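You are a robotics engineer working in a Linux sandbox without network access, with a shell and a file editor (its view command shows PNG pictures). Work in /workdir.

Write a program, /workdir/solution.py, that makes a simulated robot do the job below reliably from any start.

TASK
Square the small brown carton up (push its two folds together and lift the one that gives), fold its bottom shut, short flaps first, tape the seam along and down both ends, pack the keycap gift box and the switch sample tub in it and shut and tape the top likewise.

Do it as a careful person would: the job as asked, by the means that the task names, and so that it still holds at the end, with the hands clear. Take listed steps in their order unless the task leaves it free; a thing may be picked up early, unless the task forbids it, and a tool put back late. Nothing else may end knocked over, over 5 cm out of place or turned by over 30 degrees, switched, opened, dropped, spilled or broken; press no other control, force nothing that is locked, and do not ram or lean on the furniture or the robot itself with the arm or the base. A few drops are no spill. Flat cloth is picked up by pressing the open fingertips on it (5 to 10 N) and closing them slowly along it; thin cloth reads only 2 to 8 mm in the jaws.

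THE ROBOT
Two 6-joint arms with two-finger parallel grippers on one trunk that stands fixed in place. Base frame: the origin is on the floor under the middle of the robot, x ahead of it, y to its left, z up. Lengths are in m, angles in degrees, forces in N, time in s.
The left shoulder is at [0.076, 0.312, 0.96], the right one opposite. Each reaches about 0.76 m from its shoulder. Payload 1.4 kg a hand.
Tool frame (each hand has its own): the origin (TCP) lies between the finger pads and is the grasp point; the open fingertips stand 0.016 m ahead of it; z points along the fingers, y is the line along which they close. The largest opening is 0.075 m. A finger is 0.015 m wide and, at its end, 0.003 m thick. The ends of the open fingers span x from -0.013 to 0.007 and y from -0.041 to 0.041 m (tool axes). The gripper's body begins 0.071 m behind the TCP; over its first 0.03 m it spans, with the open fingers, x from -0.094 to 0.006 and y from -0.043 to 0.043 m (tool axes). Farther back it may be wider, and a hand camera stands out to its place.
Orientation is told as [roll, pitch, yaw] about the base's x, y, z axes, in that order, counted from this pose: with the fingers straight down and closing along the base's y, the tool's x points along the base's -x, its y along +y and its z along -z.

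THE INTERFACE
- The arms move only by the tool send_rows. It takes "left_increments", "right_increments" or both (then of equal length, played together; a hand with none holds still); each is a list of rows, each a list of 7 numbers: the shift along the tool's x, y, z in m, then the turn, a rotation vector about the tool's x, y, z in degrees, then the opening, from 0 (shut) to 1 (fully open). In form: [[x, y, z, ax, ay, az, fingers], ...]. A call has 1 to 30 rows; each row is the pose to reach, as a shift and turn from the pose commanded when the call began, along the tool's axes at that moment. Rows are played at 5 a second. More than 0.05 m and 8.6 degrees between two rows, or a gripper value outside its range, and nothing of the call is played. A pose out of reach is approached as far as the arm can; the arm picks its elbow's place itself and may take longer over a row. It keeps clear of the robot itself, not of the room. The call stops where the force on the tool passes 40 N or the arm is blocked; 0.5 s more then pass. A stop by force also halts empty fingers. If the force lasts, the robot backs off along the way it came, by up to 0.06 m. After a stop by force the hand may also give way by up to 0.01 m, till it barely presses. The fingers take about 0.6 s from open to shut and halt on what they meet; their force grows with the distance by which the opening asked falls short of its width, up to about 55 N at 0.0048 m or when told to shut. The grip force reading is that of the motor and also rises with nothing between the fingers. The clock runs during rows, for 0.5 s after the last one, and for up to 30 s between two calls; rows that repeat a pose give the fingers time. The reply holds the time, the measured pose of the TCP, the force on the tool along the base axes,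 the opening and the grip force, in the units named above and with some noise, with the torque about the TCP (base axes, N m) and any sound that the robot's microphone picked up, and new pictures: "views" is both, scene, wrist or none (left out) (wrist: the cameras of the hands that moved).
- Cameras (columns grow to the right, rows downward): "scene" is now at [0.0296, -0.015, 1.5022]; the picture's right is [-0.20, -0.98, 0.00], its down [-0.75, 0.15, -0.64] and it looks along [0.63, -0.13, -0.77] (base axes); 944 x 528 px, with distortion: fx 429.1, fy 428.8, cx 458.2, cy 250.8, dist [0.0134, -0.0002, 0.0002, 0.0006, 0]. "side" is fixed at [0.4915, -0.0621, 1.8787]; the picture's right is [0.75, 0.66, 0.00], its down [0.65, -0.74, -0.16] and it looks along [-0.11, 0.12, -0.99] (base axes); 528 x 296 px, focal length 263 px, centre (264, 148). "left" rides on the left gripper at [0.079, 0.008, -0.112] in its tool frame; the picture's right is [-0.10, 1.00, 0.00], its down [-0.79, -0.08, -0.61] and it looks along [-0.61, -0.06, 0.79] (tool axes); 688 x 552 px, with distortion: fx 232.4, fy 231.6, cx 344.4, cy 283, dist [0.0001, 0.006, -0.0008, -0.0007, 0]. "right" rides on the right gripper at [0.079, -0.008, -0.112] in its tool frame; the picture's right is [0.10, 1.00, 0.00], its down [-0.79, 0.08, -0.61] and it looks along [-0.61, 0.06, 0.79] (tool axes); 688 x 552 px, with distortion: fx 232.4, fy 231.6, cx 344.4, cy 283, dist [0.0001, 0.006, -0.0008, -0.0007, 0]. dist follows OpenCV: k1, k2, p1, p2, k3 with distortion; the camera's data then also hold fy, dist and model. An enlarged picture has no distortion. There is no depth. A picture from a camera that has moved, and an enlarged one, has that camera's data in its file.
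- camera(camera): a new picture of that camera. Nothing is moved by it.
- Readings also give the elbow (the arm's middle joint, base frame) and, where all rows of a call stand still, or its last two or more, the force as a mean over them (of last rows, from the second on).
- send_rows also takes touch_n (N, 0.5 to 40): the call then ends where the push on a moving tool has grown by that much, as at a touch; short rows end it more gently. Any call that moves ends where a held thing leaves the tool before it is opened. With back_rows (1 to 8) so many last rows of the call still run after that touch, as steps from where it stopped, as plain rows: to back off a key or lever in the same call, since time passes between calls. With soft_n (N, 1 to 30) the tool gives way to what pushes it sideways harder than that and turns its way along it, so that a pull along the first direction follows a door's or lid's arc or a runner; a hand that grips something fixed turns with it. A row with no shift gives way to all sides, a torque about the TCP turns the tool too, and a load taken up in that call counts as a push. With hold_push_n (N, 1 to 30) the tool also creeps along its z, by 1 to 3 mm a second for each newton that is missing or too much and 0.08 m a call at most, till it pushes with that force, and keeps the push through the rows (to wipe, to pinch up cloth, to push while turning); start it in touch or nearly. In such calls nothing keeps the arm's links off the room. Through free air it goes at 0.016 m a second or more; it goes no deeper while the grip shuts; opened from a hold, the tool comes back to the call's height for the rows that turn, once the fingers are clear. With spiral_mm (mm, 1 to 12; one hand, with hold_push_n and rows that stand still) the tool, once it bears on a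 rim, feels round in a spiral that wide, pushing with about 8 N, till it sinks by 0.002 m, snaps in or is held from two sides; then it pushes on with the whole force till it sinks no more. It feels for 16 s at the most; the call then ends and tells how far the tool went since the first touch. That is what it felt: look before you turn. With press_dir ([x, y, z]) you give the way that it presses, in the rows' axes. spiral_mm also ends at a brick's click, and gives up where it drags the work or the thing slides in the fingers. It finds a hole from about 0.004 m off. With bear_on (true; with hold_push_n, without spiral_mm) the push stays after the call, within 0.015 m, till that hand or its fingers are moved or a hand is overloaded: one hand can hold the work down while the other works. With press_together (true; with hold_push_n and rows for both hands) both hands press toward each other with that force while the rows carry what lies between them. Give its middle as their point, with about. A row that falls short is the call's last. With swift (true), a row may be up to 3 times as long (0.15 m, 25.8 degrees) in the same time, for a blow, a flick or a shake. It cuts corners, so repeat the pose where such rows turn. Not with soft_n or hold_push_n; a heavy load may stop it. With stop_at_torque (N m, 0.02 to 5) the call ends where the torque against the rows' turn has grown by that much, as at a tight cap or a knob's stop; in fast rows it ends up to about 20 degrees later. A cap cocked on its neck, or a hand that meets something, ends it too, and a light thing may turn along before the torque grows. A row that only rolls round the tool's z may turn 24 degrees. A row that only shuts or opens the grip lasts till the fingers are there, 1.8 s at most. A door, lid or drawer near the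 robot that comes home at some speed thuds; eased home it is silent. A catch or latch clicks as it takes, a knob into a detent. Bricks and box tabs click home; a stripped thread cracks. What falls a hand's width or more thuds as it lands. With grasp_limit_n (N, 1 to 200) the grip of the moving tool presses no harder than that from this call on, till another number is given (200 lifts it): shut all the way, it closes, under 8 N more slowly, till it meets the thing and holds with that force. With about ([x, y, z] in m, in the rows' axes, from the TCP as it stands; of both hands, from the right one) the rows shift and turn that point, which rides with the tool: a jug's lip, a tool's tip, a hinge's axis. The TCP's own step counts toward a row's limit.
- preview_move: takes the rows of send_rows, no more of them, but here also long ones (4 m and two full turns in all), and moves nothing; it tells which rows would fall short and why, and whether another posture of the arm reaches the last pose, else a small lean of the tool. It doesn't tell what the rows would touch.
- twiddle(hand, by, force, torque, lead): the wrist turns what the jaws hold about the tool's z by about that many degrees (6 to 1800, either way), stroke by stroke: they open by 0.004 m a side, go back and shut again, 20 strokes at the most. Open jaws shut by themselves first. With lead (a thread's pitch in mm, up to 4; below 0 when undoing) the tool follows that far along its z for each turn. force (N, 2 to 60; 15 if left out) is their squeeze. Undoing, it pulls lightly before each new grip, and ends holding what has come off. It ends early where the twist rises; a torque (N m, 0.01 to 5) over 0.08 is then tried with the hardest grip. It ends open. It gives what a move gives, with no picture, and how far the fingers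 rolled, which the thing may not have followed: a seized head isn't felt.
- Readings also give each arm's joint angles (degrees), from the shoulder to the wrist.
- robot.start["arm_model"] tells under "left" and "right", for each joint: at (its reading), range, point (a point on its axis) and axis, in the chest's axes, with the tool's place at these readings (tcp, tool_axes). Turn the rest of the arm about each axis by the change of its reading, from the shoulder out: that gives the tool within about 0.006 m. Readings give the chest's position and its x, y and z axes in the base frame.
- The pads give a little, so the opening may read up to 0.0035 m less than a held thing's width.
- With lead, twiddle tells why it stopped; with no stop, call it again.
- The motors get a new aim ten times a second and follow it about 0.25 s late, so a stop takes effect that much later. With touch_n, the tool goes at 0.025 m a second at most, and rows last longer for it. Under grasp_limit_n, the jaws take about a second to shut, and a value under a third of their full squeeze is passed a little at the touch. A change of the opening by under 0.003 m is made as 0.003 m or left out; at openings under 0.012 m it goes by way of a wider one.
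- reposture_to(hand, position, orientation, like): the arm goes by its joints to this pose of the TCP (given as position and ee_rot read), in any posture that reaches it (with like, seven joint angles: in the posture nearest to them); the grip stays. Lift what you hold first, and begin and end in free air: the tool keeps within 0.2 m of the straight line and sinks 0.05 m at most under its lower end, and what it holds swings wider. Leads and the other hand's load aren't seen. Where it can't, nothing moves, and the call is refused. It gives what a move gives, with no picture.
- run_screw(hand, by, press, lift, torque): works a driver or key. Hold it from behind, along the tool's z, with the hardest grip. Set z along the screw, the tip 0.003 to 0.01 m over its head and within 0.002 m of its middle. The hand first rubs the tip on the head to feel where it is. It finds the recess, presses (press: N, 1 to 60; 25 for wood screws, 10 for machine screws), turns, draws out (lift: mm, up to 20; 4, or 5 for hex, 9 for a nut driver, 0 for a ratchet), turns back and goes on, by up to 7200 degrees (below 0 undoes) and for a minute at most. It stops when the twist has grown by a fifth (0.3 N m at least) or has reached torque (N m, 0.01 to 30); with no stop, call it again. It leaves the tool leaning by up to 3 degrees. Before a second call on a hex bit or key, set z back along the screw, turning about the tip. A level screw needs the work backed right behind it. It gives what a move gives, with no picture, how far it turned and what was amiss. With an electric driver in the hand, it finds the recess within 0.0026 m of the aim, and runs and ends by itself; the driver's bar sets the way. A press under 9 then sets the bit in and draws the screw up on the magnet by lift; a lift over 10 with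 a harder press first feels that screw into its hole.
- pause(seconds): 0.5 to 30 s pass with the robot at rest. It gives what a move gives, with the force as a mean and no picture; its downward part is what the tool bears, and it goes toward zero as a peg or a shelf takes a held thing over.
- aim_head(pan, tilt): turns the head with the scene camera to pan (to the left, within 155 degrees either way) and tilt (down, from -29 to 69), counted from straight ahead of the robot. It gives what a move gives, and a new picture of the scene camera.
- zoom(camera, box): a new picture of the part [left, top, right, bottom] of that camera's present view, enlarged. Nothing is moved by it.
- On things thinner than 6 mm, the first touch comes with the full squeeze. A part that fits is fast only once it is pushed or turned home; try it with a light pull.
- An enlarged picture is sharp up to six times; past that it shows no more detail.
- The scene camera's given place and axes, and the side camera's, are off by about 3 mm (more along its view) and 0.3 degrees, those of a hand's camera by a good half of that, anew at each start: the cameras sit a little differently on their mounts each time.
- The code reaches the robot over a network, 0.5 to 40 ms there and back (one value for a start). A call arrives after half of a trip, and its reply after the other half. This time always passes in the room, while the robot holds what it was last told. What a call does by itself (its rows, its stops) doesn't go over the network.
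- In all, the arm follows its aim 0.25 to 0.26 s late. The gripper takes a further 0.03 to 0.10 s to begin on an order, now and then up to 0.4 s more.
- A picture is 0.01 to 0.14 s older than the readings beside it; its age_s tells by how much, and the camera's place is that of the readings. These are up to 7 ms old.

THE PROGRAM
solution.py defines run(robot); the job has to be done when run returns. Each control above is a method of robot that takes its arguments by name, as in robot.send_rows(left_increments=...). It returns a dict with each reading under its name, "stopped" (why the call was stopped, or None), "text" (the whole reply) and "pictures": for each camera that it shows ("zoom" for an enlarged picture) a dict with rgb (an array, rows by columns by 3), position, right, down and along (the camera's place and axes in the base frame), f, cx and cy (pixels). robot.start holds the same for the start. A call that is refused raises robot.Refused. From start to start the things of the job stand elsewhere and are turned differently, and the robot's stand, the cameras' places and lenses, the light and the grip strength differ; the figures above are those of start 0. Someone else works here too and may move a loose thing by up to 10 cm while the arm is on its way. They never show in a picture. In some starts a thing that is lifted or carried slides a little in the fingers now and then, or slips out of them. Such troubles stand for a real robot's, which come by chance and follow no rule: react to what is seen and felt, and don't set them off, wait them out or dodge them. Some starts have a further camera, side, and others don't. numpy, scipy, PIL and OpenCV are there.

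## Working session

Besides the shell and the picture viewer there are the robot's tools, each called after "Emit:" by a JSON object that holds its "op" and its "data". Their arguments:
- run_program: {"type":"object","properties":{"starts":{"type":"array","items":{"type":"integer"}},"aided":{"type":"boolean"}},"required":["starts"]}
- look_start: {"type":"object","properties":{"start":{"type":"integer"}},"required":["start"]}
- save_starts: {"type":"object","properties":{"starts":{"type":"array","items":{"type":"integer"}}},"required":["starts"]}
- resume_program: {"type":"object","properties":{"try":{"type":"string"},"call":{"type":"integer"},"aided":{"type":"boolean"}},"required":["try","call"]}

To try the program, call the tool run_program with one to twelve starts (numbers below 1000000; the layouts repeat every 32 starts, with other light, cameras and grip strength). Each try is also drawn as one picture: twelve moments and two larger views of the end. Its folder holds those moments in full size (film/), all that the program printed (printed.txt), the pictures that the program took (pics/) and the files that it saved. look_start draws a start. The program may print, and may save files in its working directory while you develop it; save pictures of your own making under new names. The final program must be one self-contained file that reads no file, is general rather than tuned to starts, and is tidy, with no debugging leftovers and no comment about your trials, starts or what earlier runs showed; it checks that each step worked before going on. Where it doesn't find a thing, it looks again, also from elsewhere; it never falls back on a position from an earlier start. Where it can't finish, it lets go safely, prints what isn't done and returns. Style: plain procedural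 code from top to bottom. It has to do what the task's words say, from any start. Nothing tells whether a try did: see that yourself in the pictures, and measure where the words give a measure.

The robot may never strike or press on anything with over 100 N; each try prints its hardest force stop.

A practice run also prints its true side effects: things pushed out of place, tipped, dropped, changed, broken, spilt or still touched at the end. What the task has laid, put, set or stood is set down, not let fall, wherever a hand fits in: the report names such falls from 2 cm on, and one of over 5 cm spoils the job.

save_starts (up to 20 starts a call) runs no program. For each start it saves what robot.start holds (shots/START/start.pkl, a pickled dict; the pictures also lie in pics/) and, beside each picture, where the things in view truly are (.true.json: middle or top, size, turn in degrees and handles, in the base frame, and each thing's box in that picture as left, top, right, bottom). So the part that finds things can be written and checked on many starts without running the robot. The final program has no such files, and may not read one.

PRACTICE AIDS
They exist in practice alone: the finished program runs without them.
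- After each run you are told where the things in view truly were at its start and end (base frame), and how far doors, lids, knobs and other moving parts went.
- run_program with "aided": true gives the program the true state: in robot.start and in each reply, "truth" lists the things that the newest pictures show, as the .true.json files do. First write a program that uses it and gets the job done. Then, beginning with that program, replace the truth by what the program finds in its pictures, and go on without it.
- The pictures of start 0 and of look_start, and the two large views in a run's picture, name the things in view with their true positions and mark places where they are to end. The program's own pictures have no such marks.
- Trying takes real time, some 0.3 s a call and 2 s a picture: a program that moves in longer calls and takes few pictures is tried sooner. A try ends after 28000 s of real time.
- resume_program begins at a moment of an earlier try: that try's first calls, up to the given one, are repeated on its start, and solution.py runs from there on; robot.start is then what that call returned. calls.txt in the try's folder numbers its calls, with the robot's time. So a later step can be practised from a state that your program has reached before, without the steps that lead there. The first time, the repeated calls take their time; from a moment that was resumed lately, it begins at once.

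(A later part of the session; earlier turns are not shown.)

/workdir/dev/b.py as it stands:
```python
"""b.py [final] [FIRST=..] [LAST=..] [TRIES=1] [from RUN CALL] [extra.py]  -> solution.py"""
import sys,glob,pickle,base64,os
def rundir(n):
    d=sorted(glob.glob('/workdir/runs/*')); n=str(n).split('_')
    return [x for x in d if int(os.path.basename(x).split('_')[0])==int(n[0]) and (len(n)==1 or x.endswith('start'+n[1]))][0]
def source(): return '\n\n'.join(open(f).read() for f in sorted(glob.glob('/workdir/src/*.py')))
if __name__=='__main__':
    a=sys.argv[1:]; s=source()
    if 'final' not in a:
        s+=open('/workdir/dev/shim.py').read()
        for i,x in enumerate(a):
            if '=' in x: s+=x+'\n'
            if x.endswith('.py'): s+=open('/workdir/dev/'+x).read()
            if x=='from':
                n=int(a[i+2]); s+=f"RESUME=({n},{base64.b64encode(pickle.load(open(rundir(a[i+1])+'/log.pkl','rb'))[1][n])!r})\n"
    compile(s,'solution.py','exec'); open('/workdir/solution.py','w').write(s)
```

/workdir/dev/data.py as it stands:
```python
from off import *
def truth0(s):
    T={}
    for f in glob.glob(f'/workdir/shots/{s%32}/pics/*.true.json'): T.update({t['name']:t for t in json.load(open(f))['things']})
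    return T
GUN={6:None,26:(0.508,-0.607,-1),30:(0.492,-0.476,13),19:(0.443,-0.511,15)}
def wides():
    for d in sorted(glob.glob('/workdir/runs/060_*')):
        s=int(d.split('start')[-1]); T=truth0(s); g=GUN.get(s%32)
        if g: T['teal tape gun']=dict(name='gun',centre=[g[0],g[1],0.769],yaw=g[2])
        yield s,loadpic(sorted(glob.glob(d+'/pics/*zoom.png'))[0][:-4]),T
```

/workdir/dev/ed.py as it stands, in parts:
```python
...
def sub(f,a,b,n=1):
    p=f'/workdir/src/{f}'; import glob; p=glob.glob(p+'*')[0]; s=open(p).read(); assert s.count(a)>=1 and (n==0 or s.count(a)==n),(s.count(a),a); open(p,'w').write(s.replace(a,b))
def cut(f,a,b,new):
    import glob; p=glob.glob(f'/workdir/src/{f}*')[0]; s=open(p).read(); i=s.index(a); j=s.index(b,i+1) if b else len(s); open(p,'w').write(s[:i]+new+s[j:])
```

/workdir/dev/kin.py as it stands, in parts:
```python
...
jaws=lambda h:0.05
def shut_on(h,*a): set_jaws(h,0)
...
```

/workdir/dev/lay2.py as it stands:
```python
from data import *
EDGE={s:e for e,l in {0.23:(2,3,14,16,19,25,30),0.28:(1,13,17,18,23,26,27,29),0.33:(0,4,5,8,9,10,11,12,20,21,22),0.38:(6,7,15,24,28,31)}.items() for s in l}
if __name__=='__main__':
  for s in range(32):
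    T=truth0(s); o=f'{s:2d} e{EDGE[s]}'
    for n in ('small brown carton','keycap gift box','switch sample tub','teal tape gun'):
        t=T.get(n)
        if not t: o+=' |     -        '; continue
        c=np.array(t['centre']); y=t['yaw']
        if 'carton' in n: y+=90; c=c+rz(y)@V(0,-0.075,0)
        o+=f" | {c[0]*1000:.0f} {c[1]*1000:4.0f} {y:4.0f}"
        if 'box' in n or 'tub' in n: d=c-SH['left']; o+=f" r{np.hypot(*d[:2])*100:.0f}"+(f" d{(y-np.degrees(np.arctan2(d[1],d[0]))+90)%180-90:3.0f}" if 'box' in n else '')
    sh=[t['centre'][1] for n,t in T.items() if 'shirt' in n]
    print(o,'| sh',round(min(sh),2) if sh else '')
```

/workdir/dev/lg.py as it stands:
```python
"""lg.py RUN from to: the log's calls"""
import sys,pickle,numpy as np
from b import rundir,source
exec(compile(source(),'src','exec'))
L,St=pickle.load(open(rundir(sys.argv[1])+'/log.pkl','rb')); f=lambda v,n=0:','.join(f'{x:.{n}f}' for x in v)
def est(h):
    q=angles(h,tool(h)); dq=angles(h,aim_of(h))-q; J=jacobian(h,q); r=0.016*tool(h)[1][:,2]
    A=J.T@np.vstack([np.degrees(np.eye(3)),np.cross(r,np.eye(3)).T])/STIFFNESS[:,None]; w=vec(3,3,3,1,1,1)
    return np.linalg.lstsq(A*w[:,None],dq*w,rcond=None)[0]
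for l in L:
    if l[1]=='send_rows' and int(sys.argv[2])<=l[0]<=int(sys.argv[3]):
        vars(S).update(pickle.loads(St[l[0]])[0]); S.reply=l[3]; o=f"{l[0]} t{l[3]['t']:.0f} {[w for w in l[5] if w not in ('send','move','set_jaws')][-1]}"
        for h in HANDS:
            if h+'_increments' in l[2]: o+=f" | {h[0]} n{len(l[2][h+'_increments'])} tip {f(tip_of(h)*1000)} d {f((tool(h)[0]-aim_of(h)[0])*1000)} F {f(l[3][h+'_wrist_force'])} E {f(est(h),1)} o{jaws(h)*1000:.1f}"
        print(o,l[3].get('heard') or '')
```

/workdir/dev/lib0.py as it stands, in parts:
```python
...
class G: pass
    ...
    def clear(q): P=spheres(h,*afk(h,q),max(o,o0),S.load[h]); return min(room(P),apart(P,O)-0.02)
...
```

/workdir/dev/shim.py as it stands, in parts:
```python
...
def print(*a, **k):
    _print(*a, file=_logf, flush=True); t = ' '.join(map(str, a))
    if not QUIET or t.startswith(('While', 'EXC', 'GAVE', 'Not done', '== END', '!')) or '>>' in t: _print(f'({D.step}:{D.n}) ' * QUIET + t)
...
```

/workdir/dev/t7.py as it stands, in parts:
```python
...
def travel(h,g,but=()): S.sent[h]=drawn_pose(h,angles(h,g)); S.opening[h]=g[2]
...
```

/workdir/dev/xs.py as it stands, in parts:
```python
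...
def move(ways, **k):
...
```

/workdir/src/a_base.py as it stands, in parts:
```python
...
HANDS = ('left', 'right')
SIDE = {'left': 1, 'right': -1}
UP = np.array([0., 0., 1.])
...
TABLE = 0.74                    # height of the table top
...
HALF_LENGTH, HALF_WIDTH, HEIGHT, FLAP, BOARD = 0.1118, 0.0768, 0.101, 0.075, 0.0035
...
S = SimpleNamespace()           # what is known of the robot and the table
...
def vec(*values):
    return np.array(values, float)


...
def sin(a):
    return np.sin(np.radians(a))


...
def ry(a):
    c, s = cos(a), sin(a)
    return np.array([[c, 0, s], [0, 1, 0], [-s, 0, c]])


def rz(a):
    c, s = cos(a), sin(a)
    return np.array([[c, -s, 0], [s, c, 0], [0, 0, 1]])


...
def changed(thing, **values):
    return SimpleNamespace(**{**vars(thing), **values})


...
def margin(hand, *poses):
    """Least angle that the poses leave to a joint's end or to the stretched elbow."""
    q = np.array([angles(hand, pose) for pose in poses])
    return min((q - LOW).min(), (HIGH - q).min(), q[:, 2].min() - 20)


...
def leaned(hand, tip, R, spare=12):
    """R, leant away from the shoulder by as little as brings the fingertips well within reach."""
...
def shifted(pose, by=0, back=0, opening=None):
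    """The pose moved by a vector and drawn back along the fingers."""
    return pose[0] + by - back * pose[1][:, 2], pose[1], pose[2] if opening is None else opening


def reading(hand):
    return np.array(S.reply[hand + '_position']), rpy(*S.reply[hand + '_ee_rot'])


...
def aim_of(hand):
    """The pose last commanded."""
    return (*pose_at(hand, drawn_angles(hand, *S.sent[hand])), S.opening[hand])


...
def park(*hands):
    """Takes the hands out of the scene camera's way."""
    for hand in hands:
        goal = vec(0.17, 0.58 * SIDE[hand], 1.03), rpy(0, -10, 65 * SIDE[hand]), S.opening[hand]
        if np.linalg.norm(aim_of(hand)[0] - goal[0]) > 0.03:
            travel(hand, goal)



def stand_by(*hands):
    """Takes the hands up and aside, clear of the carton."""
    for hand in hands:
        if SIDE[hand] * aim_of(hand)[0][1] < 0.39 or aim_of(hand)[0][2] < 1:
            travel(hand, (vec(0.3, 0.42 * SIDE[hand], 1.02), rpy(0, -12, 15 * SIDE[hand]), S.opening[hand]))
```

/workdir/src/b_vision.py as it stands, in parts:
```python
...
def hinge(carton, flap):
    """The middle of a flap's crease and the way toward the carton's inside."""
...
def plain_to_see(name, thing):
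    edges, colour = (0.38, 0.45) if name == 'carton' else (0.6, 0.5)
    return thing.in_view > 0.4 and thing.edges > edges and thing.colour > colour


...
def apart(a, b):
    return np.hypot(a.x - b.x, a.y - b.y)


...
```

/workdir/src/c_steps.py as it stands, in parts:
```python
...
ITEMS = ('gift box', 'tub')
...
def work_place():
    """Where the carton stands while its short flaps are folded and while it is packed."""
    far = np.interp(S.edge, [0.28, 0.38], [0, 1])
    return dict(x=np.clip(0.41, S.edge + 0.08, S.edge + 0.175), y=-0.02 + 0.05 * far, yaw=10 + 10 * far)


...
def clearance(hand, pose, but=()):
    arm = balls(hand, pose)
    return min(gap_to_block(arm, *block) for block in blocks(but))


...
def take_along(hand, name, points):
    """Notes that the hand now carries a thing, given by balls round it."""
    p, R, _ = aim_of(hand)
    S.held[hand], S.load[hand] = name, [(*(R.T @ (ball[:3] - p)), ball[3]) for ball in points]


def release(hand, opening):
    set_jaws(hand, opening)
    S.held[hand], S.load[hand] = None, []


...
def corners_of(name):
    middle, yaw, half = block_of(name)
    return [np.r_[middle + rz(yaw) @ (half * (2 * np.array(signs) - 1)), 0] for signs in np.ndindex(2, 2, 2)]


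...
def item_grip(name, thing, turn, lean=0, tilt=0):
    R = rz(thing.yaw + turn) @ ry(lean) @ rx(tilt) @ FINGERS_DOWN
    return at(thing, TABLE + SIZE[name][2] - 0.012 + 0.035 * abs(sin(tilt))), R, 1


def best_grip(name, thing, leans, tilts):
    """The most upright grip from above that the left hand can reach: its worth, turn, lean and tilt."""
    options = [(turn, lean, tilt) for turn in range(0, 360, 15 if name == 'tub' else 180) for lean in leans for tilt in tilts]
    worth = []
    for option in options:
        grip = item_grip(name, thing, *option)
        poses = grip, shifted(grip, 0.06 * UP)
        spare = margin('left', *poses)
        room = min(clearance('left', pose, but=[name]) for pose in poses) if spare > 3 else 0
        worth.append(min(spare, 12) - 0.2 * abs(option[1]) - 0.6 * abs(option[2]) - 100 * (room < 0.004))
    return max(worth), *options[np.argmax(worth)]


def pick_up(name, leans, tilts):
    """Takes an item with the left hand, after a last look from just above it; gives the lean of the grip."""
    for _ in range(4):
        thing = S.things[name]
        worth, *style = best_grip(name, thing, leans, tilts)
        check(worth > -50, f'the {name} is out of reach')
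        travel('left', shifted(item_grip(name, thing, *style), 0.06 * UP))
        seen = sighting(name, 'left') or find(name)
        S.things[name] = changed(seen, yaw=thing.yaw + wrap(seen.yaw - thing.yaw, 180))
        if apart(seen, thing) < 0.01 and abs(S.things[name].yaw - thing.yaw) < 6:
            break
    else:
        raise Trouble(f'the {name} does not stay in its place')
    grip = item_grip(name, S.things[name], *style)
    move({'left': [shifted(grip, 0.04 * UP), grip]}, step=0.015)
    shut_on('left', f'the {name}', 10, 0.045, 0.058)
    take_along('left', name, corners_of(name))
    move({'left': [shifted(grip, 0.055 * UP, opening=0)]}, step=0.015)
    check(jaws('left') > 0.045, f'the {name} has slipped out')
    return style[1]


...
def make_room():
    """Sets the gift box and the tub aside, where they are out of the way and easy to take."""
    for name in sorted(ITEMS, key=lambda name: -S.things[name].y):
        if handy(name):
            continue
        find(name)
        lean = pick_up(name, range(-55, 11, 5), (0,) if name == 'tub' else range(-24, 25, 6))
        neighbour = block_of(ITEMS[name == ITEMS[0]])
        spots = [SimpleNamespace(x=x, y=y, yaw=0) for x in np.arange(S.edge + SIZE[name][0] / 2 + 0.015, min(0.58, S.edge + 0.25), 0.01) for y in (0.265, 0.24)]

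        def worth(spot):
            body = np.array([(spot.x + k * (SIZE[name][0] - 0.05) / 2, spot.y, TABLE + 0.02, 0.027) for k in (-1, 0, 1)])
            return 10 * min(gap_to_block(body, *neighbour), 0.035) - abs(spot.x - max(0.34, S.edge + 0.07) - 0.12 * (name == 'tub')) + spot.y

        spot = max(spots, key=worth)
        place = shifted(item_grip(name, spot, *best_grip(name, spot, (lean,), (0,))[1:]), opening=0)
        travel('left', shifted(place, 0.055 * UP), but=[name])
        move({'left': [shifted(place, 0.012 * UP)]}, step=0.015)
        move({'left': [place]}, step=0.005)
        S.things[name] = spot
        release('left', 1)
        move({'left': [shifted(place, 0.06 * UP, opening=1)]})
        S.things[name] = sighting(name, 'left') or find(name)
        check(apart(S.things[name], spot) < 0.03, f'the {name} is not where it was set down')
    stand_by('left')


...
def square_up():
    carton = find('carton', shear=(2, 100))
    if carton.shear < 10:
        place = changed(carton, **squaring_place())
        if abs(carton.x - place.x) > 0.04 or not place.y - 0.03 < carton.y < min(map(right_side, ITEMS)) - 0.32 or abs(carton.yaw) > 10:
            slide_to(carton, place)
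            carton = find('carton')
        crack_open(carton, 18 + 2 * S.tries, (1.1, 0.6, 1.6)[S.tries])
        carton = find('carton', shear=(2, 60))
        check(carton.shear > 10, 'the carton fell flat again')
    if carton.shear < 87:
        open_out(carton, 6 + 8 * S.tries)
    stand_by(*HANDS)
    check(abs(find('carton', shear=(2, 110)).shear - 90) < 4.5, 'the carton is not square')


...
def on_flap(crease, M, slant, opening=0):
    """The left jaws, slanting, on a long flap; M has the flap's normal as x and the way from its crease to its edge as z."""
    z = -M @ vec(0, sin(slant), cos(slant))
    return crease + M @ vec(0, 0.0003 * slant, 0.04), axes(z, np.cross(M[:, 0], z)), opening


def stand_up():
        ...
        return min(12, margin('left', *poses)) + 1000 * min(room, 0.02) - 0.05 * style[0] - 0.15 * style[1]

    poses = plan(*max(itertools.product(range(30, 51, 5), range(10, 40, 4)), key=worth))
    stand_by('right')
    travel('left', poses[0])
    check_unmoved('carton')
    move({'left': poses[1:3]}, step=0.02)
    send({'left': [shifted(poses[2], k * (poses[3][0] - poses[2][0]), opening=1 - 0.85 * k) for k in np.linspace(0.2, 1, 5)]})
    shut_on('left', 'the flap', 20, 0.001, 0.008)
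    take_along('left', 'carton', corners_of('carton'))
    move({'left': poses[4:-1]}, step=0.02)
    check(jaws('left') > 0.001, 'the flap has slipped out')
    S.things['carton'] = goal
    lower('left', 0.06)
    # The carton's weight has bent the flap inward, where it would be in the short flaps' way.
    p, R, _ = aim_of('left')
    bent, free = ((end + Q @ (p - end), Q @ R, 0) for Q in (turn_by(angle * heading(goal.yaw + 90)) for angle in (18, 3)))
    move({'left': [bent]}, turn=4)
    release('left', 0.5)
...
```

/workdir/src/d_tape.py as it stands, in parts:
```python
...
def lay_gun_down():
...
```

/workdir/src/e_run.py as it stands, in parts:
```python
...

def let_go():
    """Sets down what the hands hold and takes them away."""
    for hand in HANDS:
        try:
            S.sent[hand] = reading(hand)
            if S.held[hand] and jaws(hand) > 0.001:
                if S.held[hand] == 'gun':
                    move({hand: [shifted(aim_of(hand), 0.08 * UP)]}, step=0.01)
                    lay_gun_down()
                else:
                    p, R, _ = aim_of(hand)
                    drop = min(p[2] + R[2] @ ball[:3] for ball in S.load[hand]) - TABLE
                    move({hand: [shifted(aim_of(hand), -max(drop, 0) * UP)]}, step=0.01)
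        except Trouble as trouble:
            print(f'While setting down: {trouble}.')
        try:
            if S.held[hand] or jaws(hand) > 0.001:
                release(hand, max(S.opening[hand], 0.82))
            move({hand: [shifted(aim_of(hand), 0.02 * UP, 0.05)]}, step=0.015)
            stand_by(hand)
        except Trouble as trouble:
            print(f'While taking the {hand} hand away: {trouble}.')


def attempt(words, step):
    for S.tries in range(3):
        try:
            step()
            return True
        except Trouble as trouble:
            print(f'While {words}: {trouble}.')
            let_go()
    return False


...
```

```bash
cd /workdir && sed -n '/== 1 /,/== 2 /p;/== 10 /,/== 13 /p' runs/079_start7/log.txt | cut -c1-130; python3 dev/lg.py 79_7 40 60 | cut -c1-150;  python3 dev/lg.py 79_7 322 345 | cut -c1-150
```

```text
== 1 [39] t64 making room
[40] tub 532,138 y0 v1.01 e.90 c.87 T 523,134,761 y-35
[42] w tub 541,140 y0 v.41 e.89 c.90 T 523,134,761 y-35
While making room: the left hand cannot reach.
While taking the left hand away: the left hand cannot reach.
While taking the right hand away: the right hand cannot reach.
[48] tub 525,138 y0 v.45 e.82 c.50 T 523,135,761 y-35
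[50] tub 533,138 y0 v1.01 e.89 c.87 T 523,135,761 y-35
[52] w tub 537,140 y0 v.47 e.92 c.94 T 523,135,761 y-35
[61] w tub 578,265 y0 v.50 e.89 c.97 T 559,259,761 y-5
[62] gift box 642,111 y-59 v1.00 e.94 c.56 T 633,107,758 y120
[64] w gift box 650,108 y-61 v.85 e.85 c.77 T 633,107,758 y120
[73] w gift box 461,266 y0 v.89 e.88 c.73 T 453,261,758 y-180
== 2 [74] t121 squaring the carton up
== 10 [291] t592 packing the gift box
[292] carton 482,25 y24 f-1 n-1 v1.00 e.62 c.82 T 470,28,792 y24 t90 Kbf=90 fbf=90 lbf=93 rbf=93 Kw=93 lw=87 rw=87
[293] carton 483,26 y26 f0 l0 n-2 r-1 v1.00 e.59 c.81 T 470,28,792 y24 t90 Kbf=90 fbf=90 lbf=93 rbf=93 Kw=93 lw=87 rw=87
[294] gift box 462,264 y1 v1.00 e.89 c.52 T 453,261,758 y-180
[296] w gift box 461,267 y0 v.66 e.92 c.41 T 453,261,758 y-180
[297] gift box 462,264 y0 v.81 e.87 c.43 T 453,261,758 y-180
[300] gift box 461,264 y1 v1.00 e.92 c.54 T 453,261,758 y-180
[306] carton 484,25 y23 v.71 e.53 c.69 T 470,28,792 y24 t90 Kbf=90 fbf=90 lbf=93 rbf=93 Kw=93 lw=87 rw=87
== 11 [311] t633 packing the tub
[312] carton 488,25 y27 f0 n-1 v1.00 e.56 c.75 T 474,29,792 y25 t90 Kbf=90 fbf=90 lbf=90 rbf=90 Kw=93 lw=87 rw=87
[314] carton 487,25 y25 v.98 e.56 c.74 T 474,29,792 y25 t90 Kbf=90 fbf=90 lbf=90 rbf=90 Kw=93 lw=87 rw=87
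[321] carton 478,28 y21 f1 n-1 v1.00 e.65 c.76 T 465,32,792 y21 t90 Kbf=90 fbf=90 lbf=90 rbf=90 Kw=93 lw=87 rw=87
[322] carton 478,28 y21 f1 l0 n-1 r-1 v1.00 e.65 c.76 T 465,32,792 y21 t90 Kbf=90 fbf=90 lbf=90 rbf=90 Kw=93 lw=87 rw=87
[323] tub 568,263 y0 v1.01 e.93 c.78 T 559,259,761 y-5
[325] w tub 578,264 y0 v.44 e.92 c.96 T 559,259,761 y-5
While packing the tub: the left hand cannot reach.
While taking the left hand away: the left hand cannot reach.
While taking the right hand away: the right hand cannot reach.
[330] carton 478,28 y21 f1 n-1 v1.00 e.65 c.77 T 465,32,792 y21 t90 Kbf=90 fbf=90 lbf=90 rbf=90 Kw=93 lw=87 rw=87
[331] carton 478,28 y21 f1 l-5 n-1 r-0 v1.00 e.62 c.76 T 465,32,792 y21 t90 Kbf=90 fbf=90 lbf=90 rbf=90 Kw=93 lw=87 rw=87
[332] tub 561,256 y0 v.43 e.78 c.52 T 561,260,761 y-5
[334] tub 570,264 y0 v1.01 e.94 c.77 T 561,260,761 y-5
[336] w tub 577,264 y0 v.47 e.98 c.95 T 561,260,761 y-5
[341] carton 478,27 y21 v.78 e.56 c.65 T 465,32,792 y21 t90 Kbf=90 fbf=90 lbf=90 rbf=90 Kw=93 lw=87 rw=87
== 12 [346] t697 folding the top's short flaps
[347] carton 472,25 y21 f0 n-2 v1.00 e.65 c.75 T 461,30,792 y21 t90 Kbf=90 fbf=90 lbf=90 rbf=90 Kw=93 lw=87 rw=87
[348] carton 472,24 y21 l-5 r-1 v1.00 e.70 c.75 T 461,30,792 y21 t90 Kbf=90 fbf=90 lbf=90 rbf=90 Kw=93 lw=87 rw=87
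[351] carton 472,24 y21 v1.00 e.63 c.73 T 461,30,792 y21 t90 Kbf=90 fbf=90 lbf=90 rbf=90 Kw=93 lw=87 rw=87
[366] carton 473,26 y22 l90 r92 v1.00 e.69 c.83 T 462,29,792 y21 t90 Kbf=90 fbf=90 lbf=90 rbf=90 ltf=93 rtf=92 Kw=93 lw=87 rw=87
! in carton gift box [ 45.   0. -27.] y0 n366 tub [-25.  -7. -27.] y-65 n366 Kbf=90 fbf=90 lbf=90 rbf=90 ltf=93 rtf=92 Kw=93 lw=87
== 13 [366] t741 turning the carton for taping
41 t72 travel | l n20 tip 532,137,814 d 1,-0,-0 F -8,2,-0 E 0.3,0.0,0.2 o74.9 
43 t74 pick_up | l n5 tip 541,140,754 d 0,-1,0 F -8,2,1 E 0.3,0.0,-0.2 o74.9 
44 t77 shut_on | l n1 tip 542,140,754 d 1,-0,-0 F -8,2,0 E 0.1,0.0,-0.1 o50.9 
45 t77 let_go | l n1 tip 542,140,754 d 1,0,0 F -3,1,0 E -0.2,-0.1,-0.4 o50.9 
46 t78 release | l n1 tip 541,140,753 d -1,0,-1 F 3,-1,-1 E -0.0,0.1,1.2 o61.2 
47 t79 release | r n1 tip 187,-560,1010 d 0,0,0 F 2,-1,1 E -0.0,-0.0,-0.0 o74.9 
49 t85 travel | l n26 tip 169,582,1014 d -2,-0,0 F 2,3,2 E 0.2,0.1,-0.4 o61.2 
51 t90 travel | l n21 tip 533,139,814 d 1,1,-0 F -7,3,-0 E -0.2,0.1,0.1 o74.9 
53 t92 pick_up | l n5 tip 537,140,755 d 0,1,1 F -1,-0,2 E -0.1,-0.1,-1.1 o74.9 
54 t94 shut_on | l n1 tip 537,141,755 d -0,1,1 F -1,0,0 E -0.1,-0.2,-0.7 o50.9 
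55 t95 pick_up | l n4 tip 537,141,806 d -0,1,-3 F -6,2,-1 E 0.1,0.2,2.4 o50.9 
56 t97 travel | l n6 tip 574,265,805 d -2,-0,-4 F 4,0,-1 E -0.3,0.4,3.2 o50.9 
57 t98 make_room | l n3 tip 576,266,765 d 0,1,-1 F 0,0,1 E -0.2,-0.2,0.5 o50.9 
58 t99 make_room | l n3 tip 575,266,755 d -0,1,1 F 5,1,6 E -0.2,-0.5,-0.9 o50.9 
59 t100 release | l n1 tip 575,266,755 d -0,1,1 F 3,-1,1 E -0.2,-0.4,-1.0 o74.9 
60 t101 make_room | l n2 tip 574,266,812 d -1,1,-2 F -4,1,-0 E -0.4,-0.0,1.4 o74.9 
324 t655 travel | l n12 tip 566,265,814 d -2,2,0 F -10,0,-1 E -0.4,-0.3,-0.1 o74.9 
326 t657 pick_up | l n5 tip 576,265,754 d -1,1,0 F -5,1,0 E -0.1,-0.2,-0.3 o74.9 
327 t659 shut_on | l n1 tip 577,266,754 d -1,1,0 F -4,-0,-0 E -0.2,-0.1,0.0 o50.9 
328 t660 let_go | l n1 tip 577,266,754 d 0,0,-0 F -4,-0,0 E 0.0,-0.0,-0.0 o50.9 
329 t661 release | l n1 tip 575,266,752 d -2,0,-2 F 5,-0,-1 E -0.1,0.2,1.6 o61.9 
333 t668 travel | l n23 tip 169,580,1015 d -2,-2,1 F -0,-1,-1 E 0.1,0.1,-1.4 o61.9 
335 t673 travel | l n18 tip 569,265,814 d -1,0,-0 F -9,1,0 E -0.4,-0.1,0.5 o74.9 
337 t674 pick_up | l n5 tip 576,264,755 d -1,0,1 F 1,0,1 E -0.3,-0.2,-0.8 o74.9 
338 t677 shut_on | l n1 tip 576,264,754 d -1,-0,-0 F -7,0,0 E 0.0,0.1,0.5 o50.9 
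339 t678 pick_up | l n4 tip 578,264,807 d 1,-0,-2 F 5,-0,-0 E -0.1,0.2,1.2 o50.9 
340 t684 travel | l n24 tip 469,14,951 d 5,-5,-1 F 6,-4,-1 E -1.1,0.9,1.4 o50.9 
342 t688 pack | l n17 tip 452,17,773 d 1,-1,0 F 0,-0,0 E -0.0,0.0,-0.3 o50.9 
343 t690 pack | l n3 tip 453,15,762 d 2,-2,-0 F 4,-4,0 E -0.3,0.4,-0.1 o50.9 
344 t690 release | l n1 tip 452,15,762 d 1,-2,-0 F -1,0,0 E -0.4,0.3,0.1 o61.9 
345 t694 pack | l n14 tip 469,12,950 d 6,-7,-2 F 5,-4,1 E -1.3,1.1,2.4 o61.9 
```

```bash
cd /workdir/dev && cat ed.py | head -20; cat > t1.py <<'E'
from b import source
exec(compile(source(),'src','exec'))
NS=SimpleNamespace
S.error={h:np.zeros(14) for h in HANDS}; S.load={h:[] for h in HANDS}; S.things={}
def style(carton):
    goal = changed(carton, **work_place(), lying=False, far=0, near=0)
    start, end = hinge(carton, 'far')[0], hinge(goal, 'far')[0]
    def plan(slant, bend):
        M = rz(carton.yaw) @ ry(bend - 90)
        grip = on_flap(start + 0.001 * UP, M, slant, 0.2)
        astride = shifted(grip, min(0, 0.024 - FLAP * sin(bend)) * M[:, 0], opening=1)
        swing = []
        for k in np.linspace(0, 1, 9):
            M = rz(carton.yaw + k * (goal.yaw - carton.yaw)) @ ry((1 - k) * (bend - 90))
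            lowest = min((M @ vec(x, 0, z))[2] for x in (0, -0.15) for z in (TABLE - end[2], FLAP))
            x, y, _ = start + k * (end - start)
            swing.append(on_flap(vec(x, y, TABLE + 0.05 - lowest), M, slant))
        return [shifted(astride, 0.018 * UP, 0.075), shifted(astride, back=0.055), astride, grip, *swing,
                *(on_flap(end + up * UP, rz(goal.yaw) @ ry(angle), slant) for up, angle in ((0.035, 0), (0, 18)))]
    def worth(style):
        poses = plan(*style)
        room = min(clearance('left', pose, but=S.things) for pose in poses[:5])
        return min(12, margin('left', *poses)) + 1000 * min(room, 0.02) - 0.05 * style[0] - 0.15 * style[1]
    s=max(itertools.product(range(30, 51, 5), range(10, 40, 4)), key=worth); P=plan(*s)
    return s, round(margin('left',*P)), round(1000*min(clearance('left', pose, but=S.things) for pose in P[:5]))
S.edge=0.235
for yaw in (-10,0,10,20):
  for y in (-0.1,-0.02):
    print(yaw,y,[style(NS(x=x,y=y,yaw=yaw,shear=90,lying=True,sealed=False,far=0,left=0,near=0,right=0)) for x in (.40,.42,.44,.46,.48)])
E
python3 t1.py
```

```text
"""helpers for editing src"""
def sub(f,a,b,n=1):
    p=f'/workdir/src/{f}'; import glob; p=glob.glob(p+'*')[0]; s=open(p).read(); assert s.count(a)>=1 and (n==0 or s.count(a)==n),(s.count(a),a); open(p,'w').write(s.replace(a,b))
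def cut(f,a,b,new):
    import glob; p=glob.glob(f'/workdir/src/{f}*')[0]; s=open(p).read(); i=s.index(a); j=s.index(b,i+1) if b else len(s); open(p,'w').write(s[:i]+new+s[j:])
-10 -0.1 [((45, 22), 13, 24), ((45, 18), 13, 25), ((45, 18), 13, 41), ((45, 14), 11, 31), ((45, 14), 13, 37)]
-10 -0.02 [((45, 38), 12, 51), ((45, 34), 11, 59), ((45, 30), 12, 62), ((45, 30), 13, 77), ((45, 22), 12, 68)]
0 -0.1 [((50, 22), 17, 21), ((45, 22), 13, 26), ((45, 18), 13, 30), ((45, 14), 13, 26), ((45, 14), 13, 31)]
0 -0.02 [((45, 34), 12, 41), ((45, 30), 12, 45), ((45, 30), 13, 54), ((45, 26), 13, 59), ((45, 22), 13, 60)]
10 -0.1 [((45, 26), 13, 22), ((45, 22), 13, 24), ((45, 18), 13, 26), ((45, 18), 13, 35), ((45, 14), 13, 26)]
10 -0.02 [((45, 26), 13, 22), ((45, 22), 13, 24), ((45, 18), 13, 26), ((45, 18), 13, 35), ((45, 14), 12, 26)]
20 -0.1 [((45, 30), 13, 21), ((45, 22), 13, 23), ((45, 18), 13, 27), ((45, 18), 13, 33), ((45, 14), 13, 22)]
20 -0.02 [((45, 30), 13, 21), ((45, 22), 13, 23), ((45, 18), 13, 27), ((45, 18), 13, 33), ((45, 14), 13, 22)]
```

```bash
cd /workdir/dev && python3 - <<'E'
from ed import *
sub('c',"    shut_on('left', 'the flap', 20, 0.001, 0.008)\n    take_along('left', 'carton', corners_of('carton'))\n    move({'left': poses[4:-1]}","    shut_on('left', 'the flap', 20, 0.001, 0.025)\n    take_along('left', 'carton', corners_of('carton'))\n    move({'left': poses[4:-1]}")
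sub('c',"if abs(carton.x - place.x) > 0.04 or not place.y - 0.03 < carton.y < min(map(right_side, ITEMS)) - 0.32 or abs(carton.yaw) > 10:","if apart(carton, place) > 0.025 or abs(carton.yaw) > 6:")
sub('c',"""        poses = grip, shifted(grip, 0.06 * UP)
""","""        poses = grip, raised('left', grip, 0.06)
""")
sub('c',"""        travel('left', shifted(item_grip(name, thing, *style), 0.06 * UP))
""","""        travel('left', raised('left', item_grip(name, thing, *style), 0.06))
""")
sub('c',"""    move({'left': [shifted(grip, 0.04 * UP), grip]}, step=0.015)
""","""    travel('left', raised('left', grip, 0.045))
    move({'left': [grip]}, step=0.015)
""")
sub('c',"move({'left': [shifted(grip, 0.055 * UP, opening=0)]}, step=0.015)","move({'left': [raised('left', shifted(grip, opening=0), 0.055)]}, step=0.015)")
sub('c',"min(0.58, S.edge + 0.25), 0.01)","min(0.56, S.edge + 0.25), 0.005)")
sub('c',"travel('left', shifted(place, 0.055 * UP), but=[name])","travel('left', raised('left', place, 0.055), but=[name])")
sub('c',"move({'left': [shifted(place, 0.06 * UP, opening=1)]})","move({'left': [raised('left', shifted(place, opening=1), 0.06)]})")
sub('a','''def reading(hand):''','''def raised(hand, pose, by):
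    """The pose so much higher, leant as far as is needed to reach it."""
    p, R, opening = pose
    return p + by * UP, leaned(hand, p + by * UP + 0.016 * R[:, 2], R, 8), opening


def reading(hand):''')
sub('a','''            travel(hand, goal)



def stand_by(*hands):
    """Takes the hands up and aside, clear of the carton."""
    for hand in hands:
        if SIDE[hand] * aim_of(hand)[0][1] < 0.39 or aim_of(hand)[0][2] < 1:
''','''            travel(hand, goal)


def aside(hand):
    return SIDE[hand] * aim_of(hand)[0][1] > 0.39 and aim_of(hand)[0][2] > 1


def stand_by(*hands):
    """Takes the hands up and aside, clear of the carton."""
    for hand in hands:
        if not aside(hand):
''')
sub('b',"(0.38, 0.45) if name == 'carton' else (0.6, 0.5)","(0.38, 0.45) if name == 'carton' else (0.6, 0.35)")
cut('e','def let_go','def attempt','''def set_down(hand):
    if S.held[hand] == 'gun':
        move({hand: [raised(hand, aim_of(hand), 0.08)]}, step=0.01)
        lay_gun_down()
    else:
        p, R, _ = aim_of(hand)
        drop = min(p[2] + R[2] @ ball[:3] for ball in S.load[hand]) - TABLE
        move({hand: [shifted(aim_of(hand), -max(drop, 0) * UP)]}, step=0.01)


def back_away(hand):
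    """Opens the jaws if they grip, and draws the hand back along its fingers till it is clear."""
    if S.held[hand] or jaws(hand) > 0.075 * S.opening[hand] + 0.002:
        release(hand, 0.82)
    for step in range(8):
        if aside(hand) or step > 1 and clearance(hand, aim_of(hand)) > 0.015:
            break
        way = [raised(hand, shifted(aim_of(hand), back=back), up) for back, up in ((0.03, 0.005), (0.015, 0.025), (0, 0.03))]
        move({hand: [max(way, key=lambda pose: min(2, margin(hand, pose)))]}, step=0.015)


def let_go():
    """Sets down what the hands hold and takes them away."""
    for hand in HANDS:
        S.sent[hand] = reading(hand)
    actions = [(set_down, hand) for hand in HANDS if S.held[hand] and jaws(hand) > 0.001]
    for action, hand in actions + list(itertools.product((back_away, stand_by), HANDS)):
        try:
            action(hand)
        except Trouble as trouble:
            print(f'While letting go: {trouble}.')


''')
E
time python3 kin.py 3 0 7 1 6 22 29 2 14 15 24; python3 b.py QUIET=1
```

```text
3 0.23 t688 7:arms@fold_pair=-3 14:arms@fold_pair=-3
0 0.33 t706 7:arms@fold_pair=-3 14:arms@fold_pair=-3
7 0.38 t706 7:arms@fold_pair=-3 14:reachl@break_crease=-2 14:arms@fold_pair=-3
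1 0.28 t706 7:arms@fold_pair=-3 14:arms@fold_pair=-3
6 0.38 t704 7:arms@fold_pair=-3 14:reachl@break_crease=-2 14:arms@fold_pair=-3
22 0.33 t700 1:rooml1b24/45@pick_up=-0 7:arms@fold_pair=-3 14:arms@fold_pair=-3
29 0.28 t701 7:arms@fold_pair=-3 14:arms@fold_pair=-3
2 0.23 t686 7:arms@fold_pair=-3 11:rooml4b25/37@pick_up=-0 11:rooml4b33/45@pick_up=-0 14:arms@fold_pair=-3
14 0.23 t710 7:arms@fold_pair=-3 14:arms@fold_pair=-3
15 0.38 t715 7:arms@fold_pair=-3 14:reachl@break_crease=-2 14:arms@fold_pair=-3
24 0.38 t711 7:arms@fold_pair=-3 14:reachl@break_crease=-2 14:arms@fold_pair=-3
real	2m38.337s
user	2m22.104s
sys	0m0.359s
```

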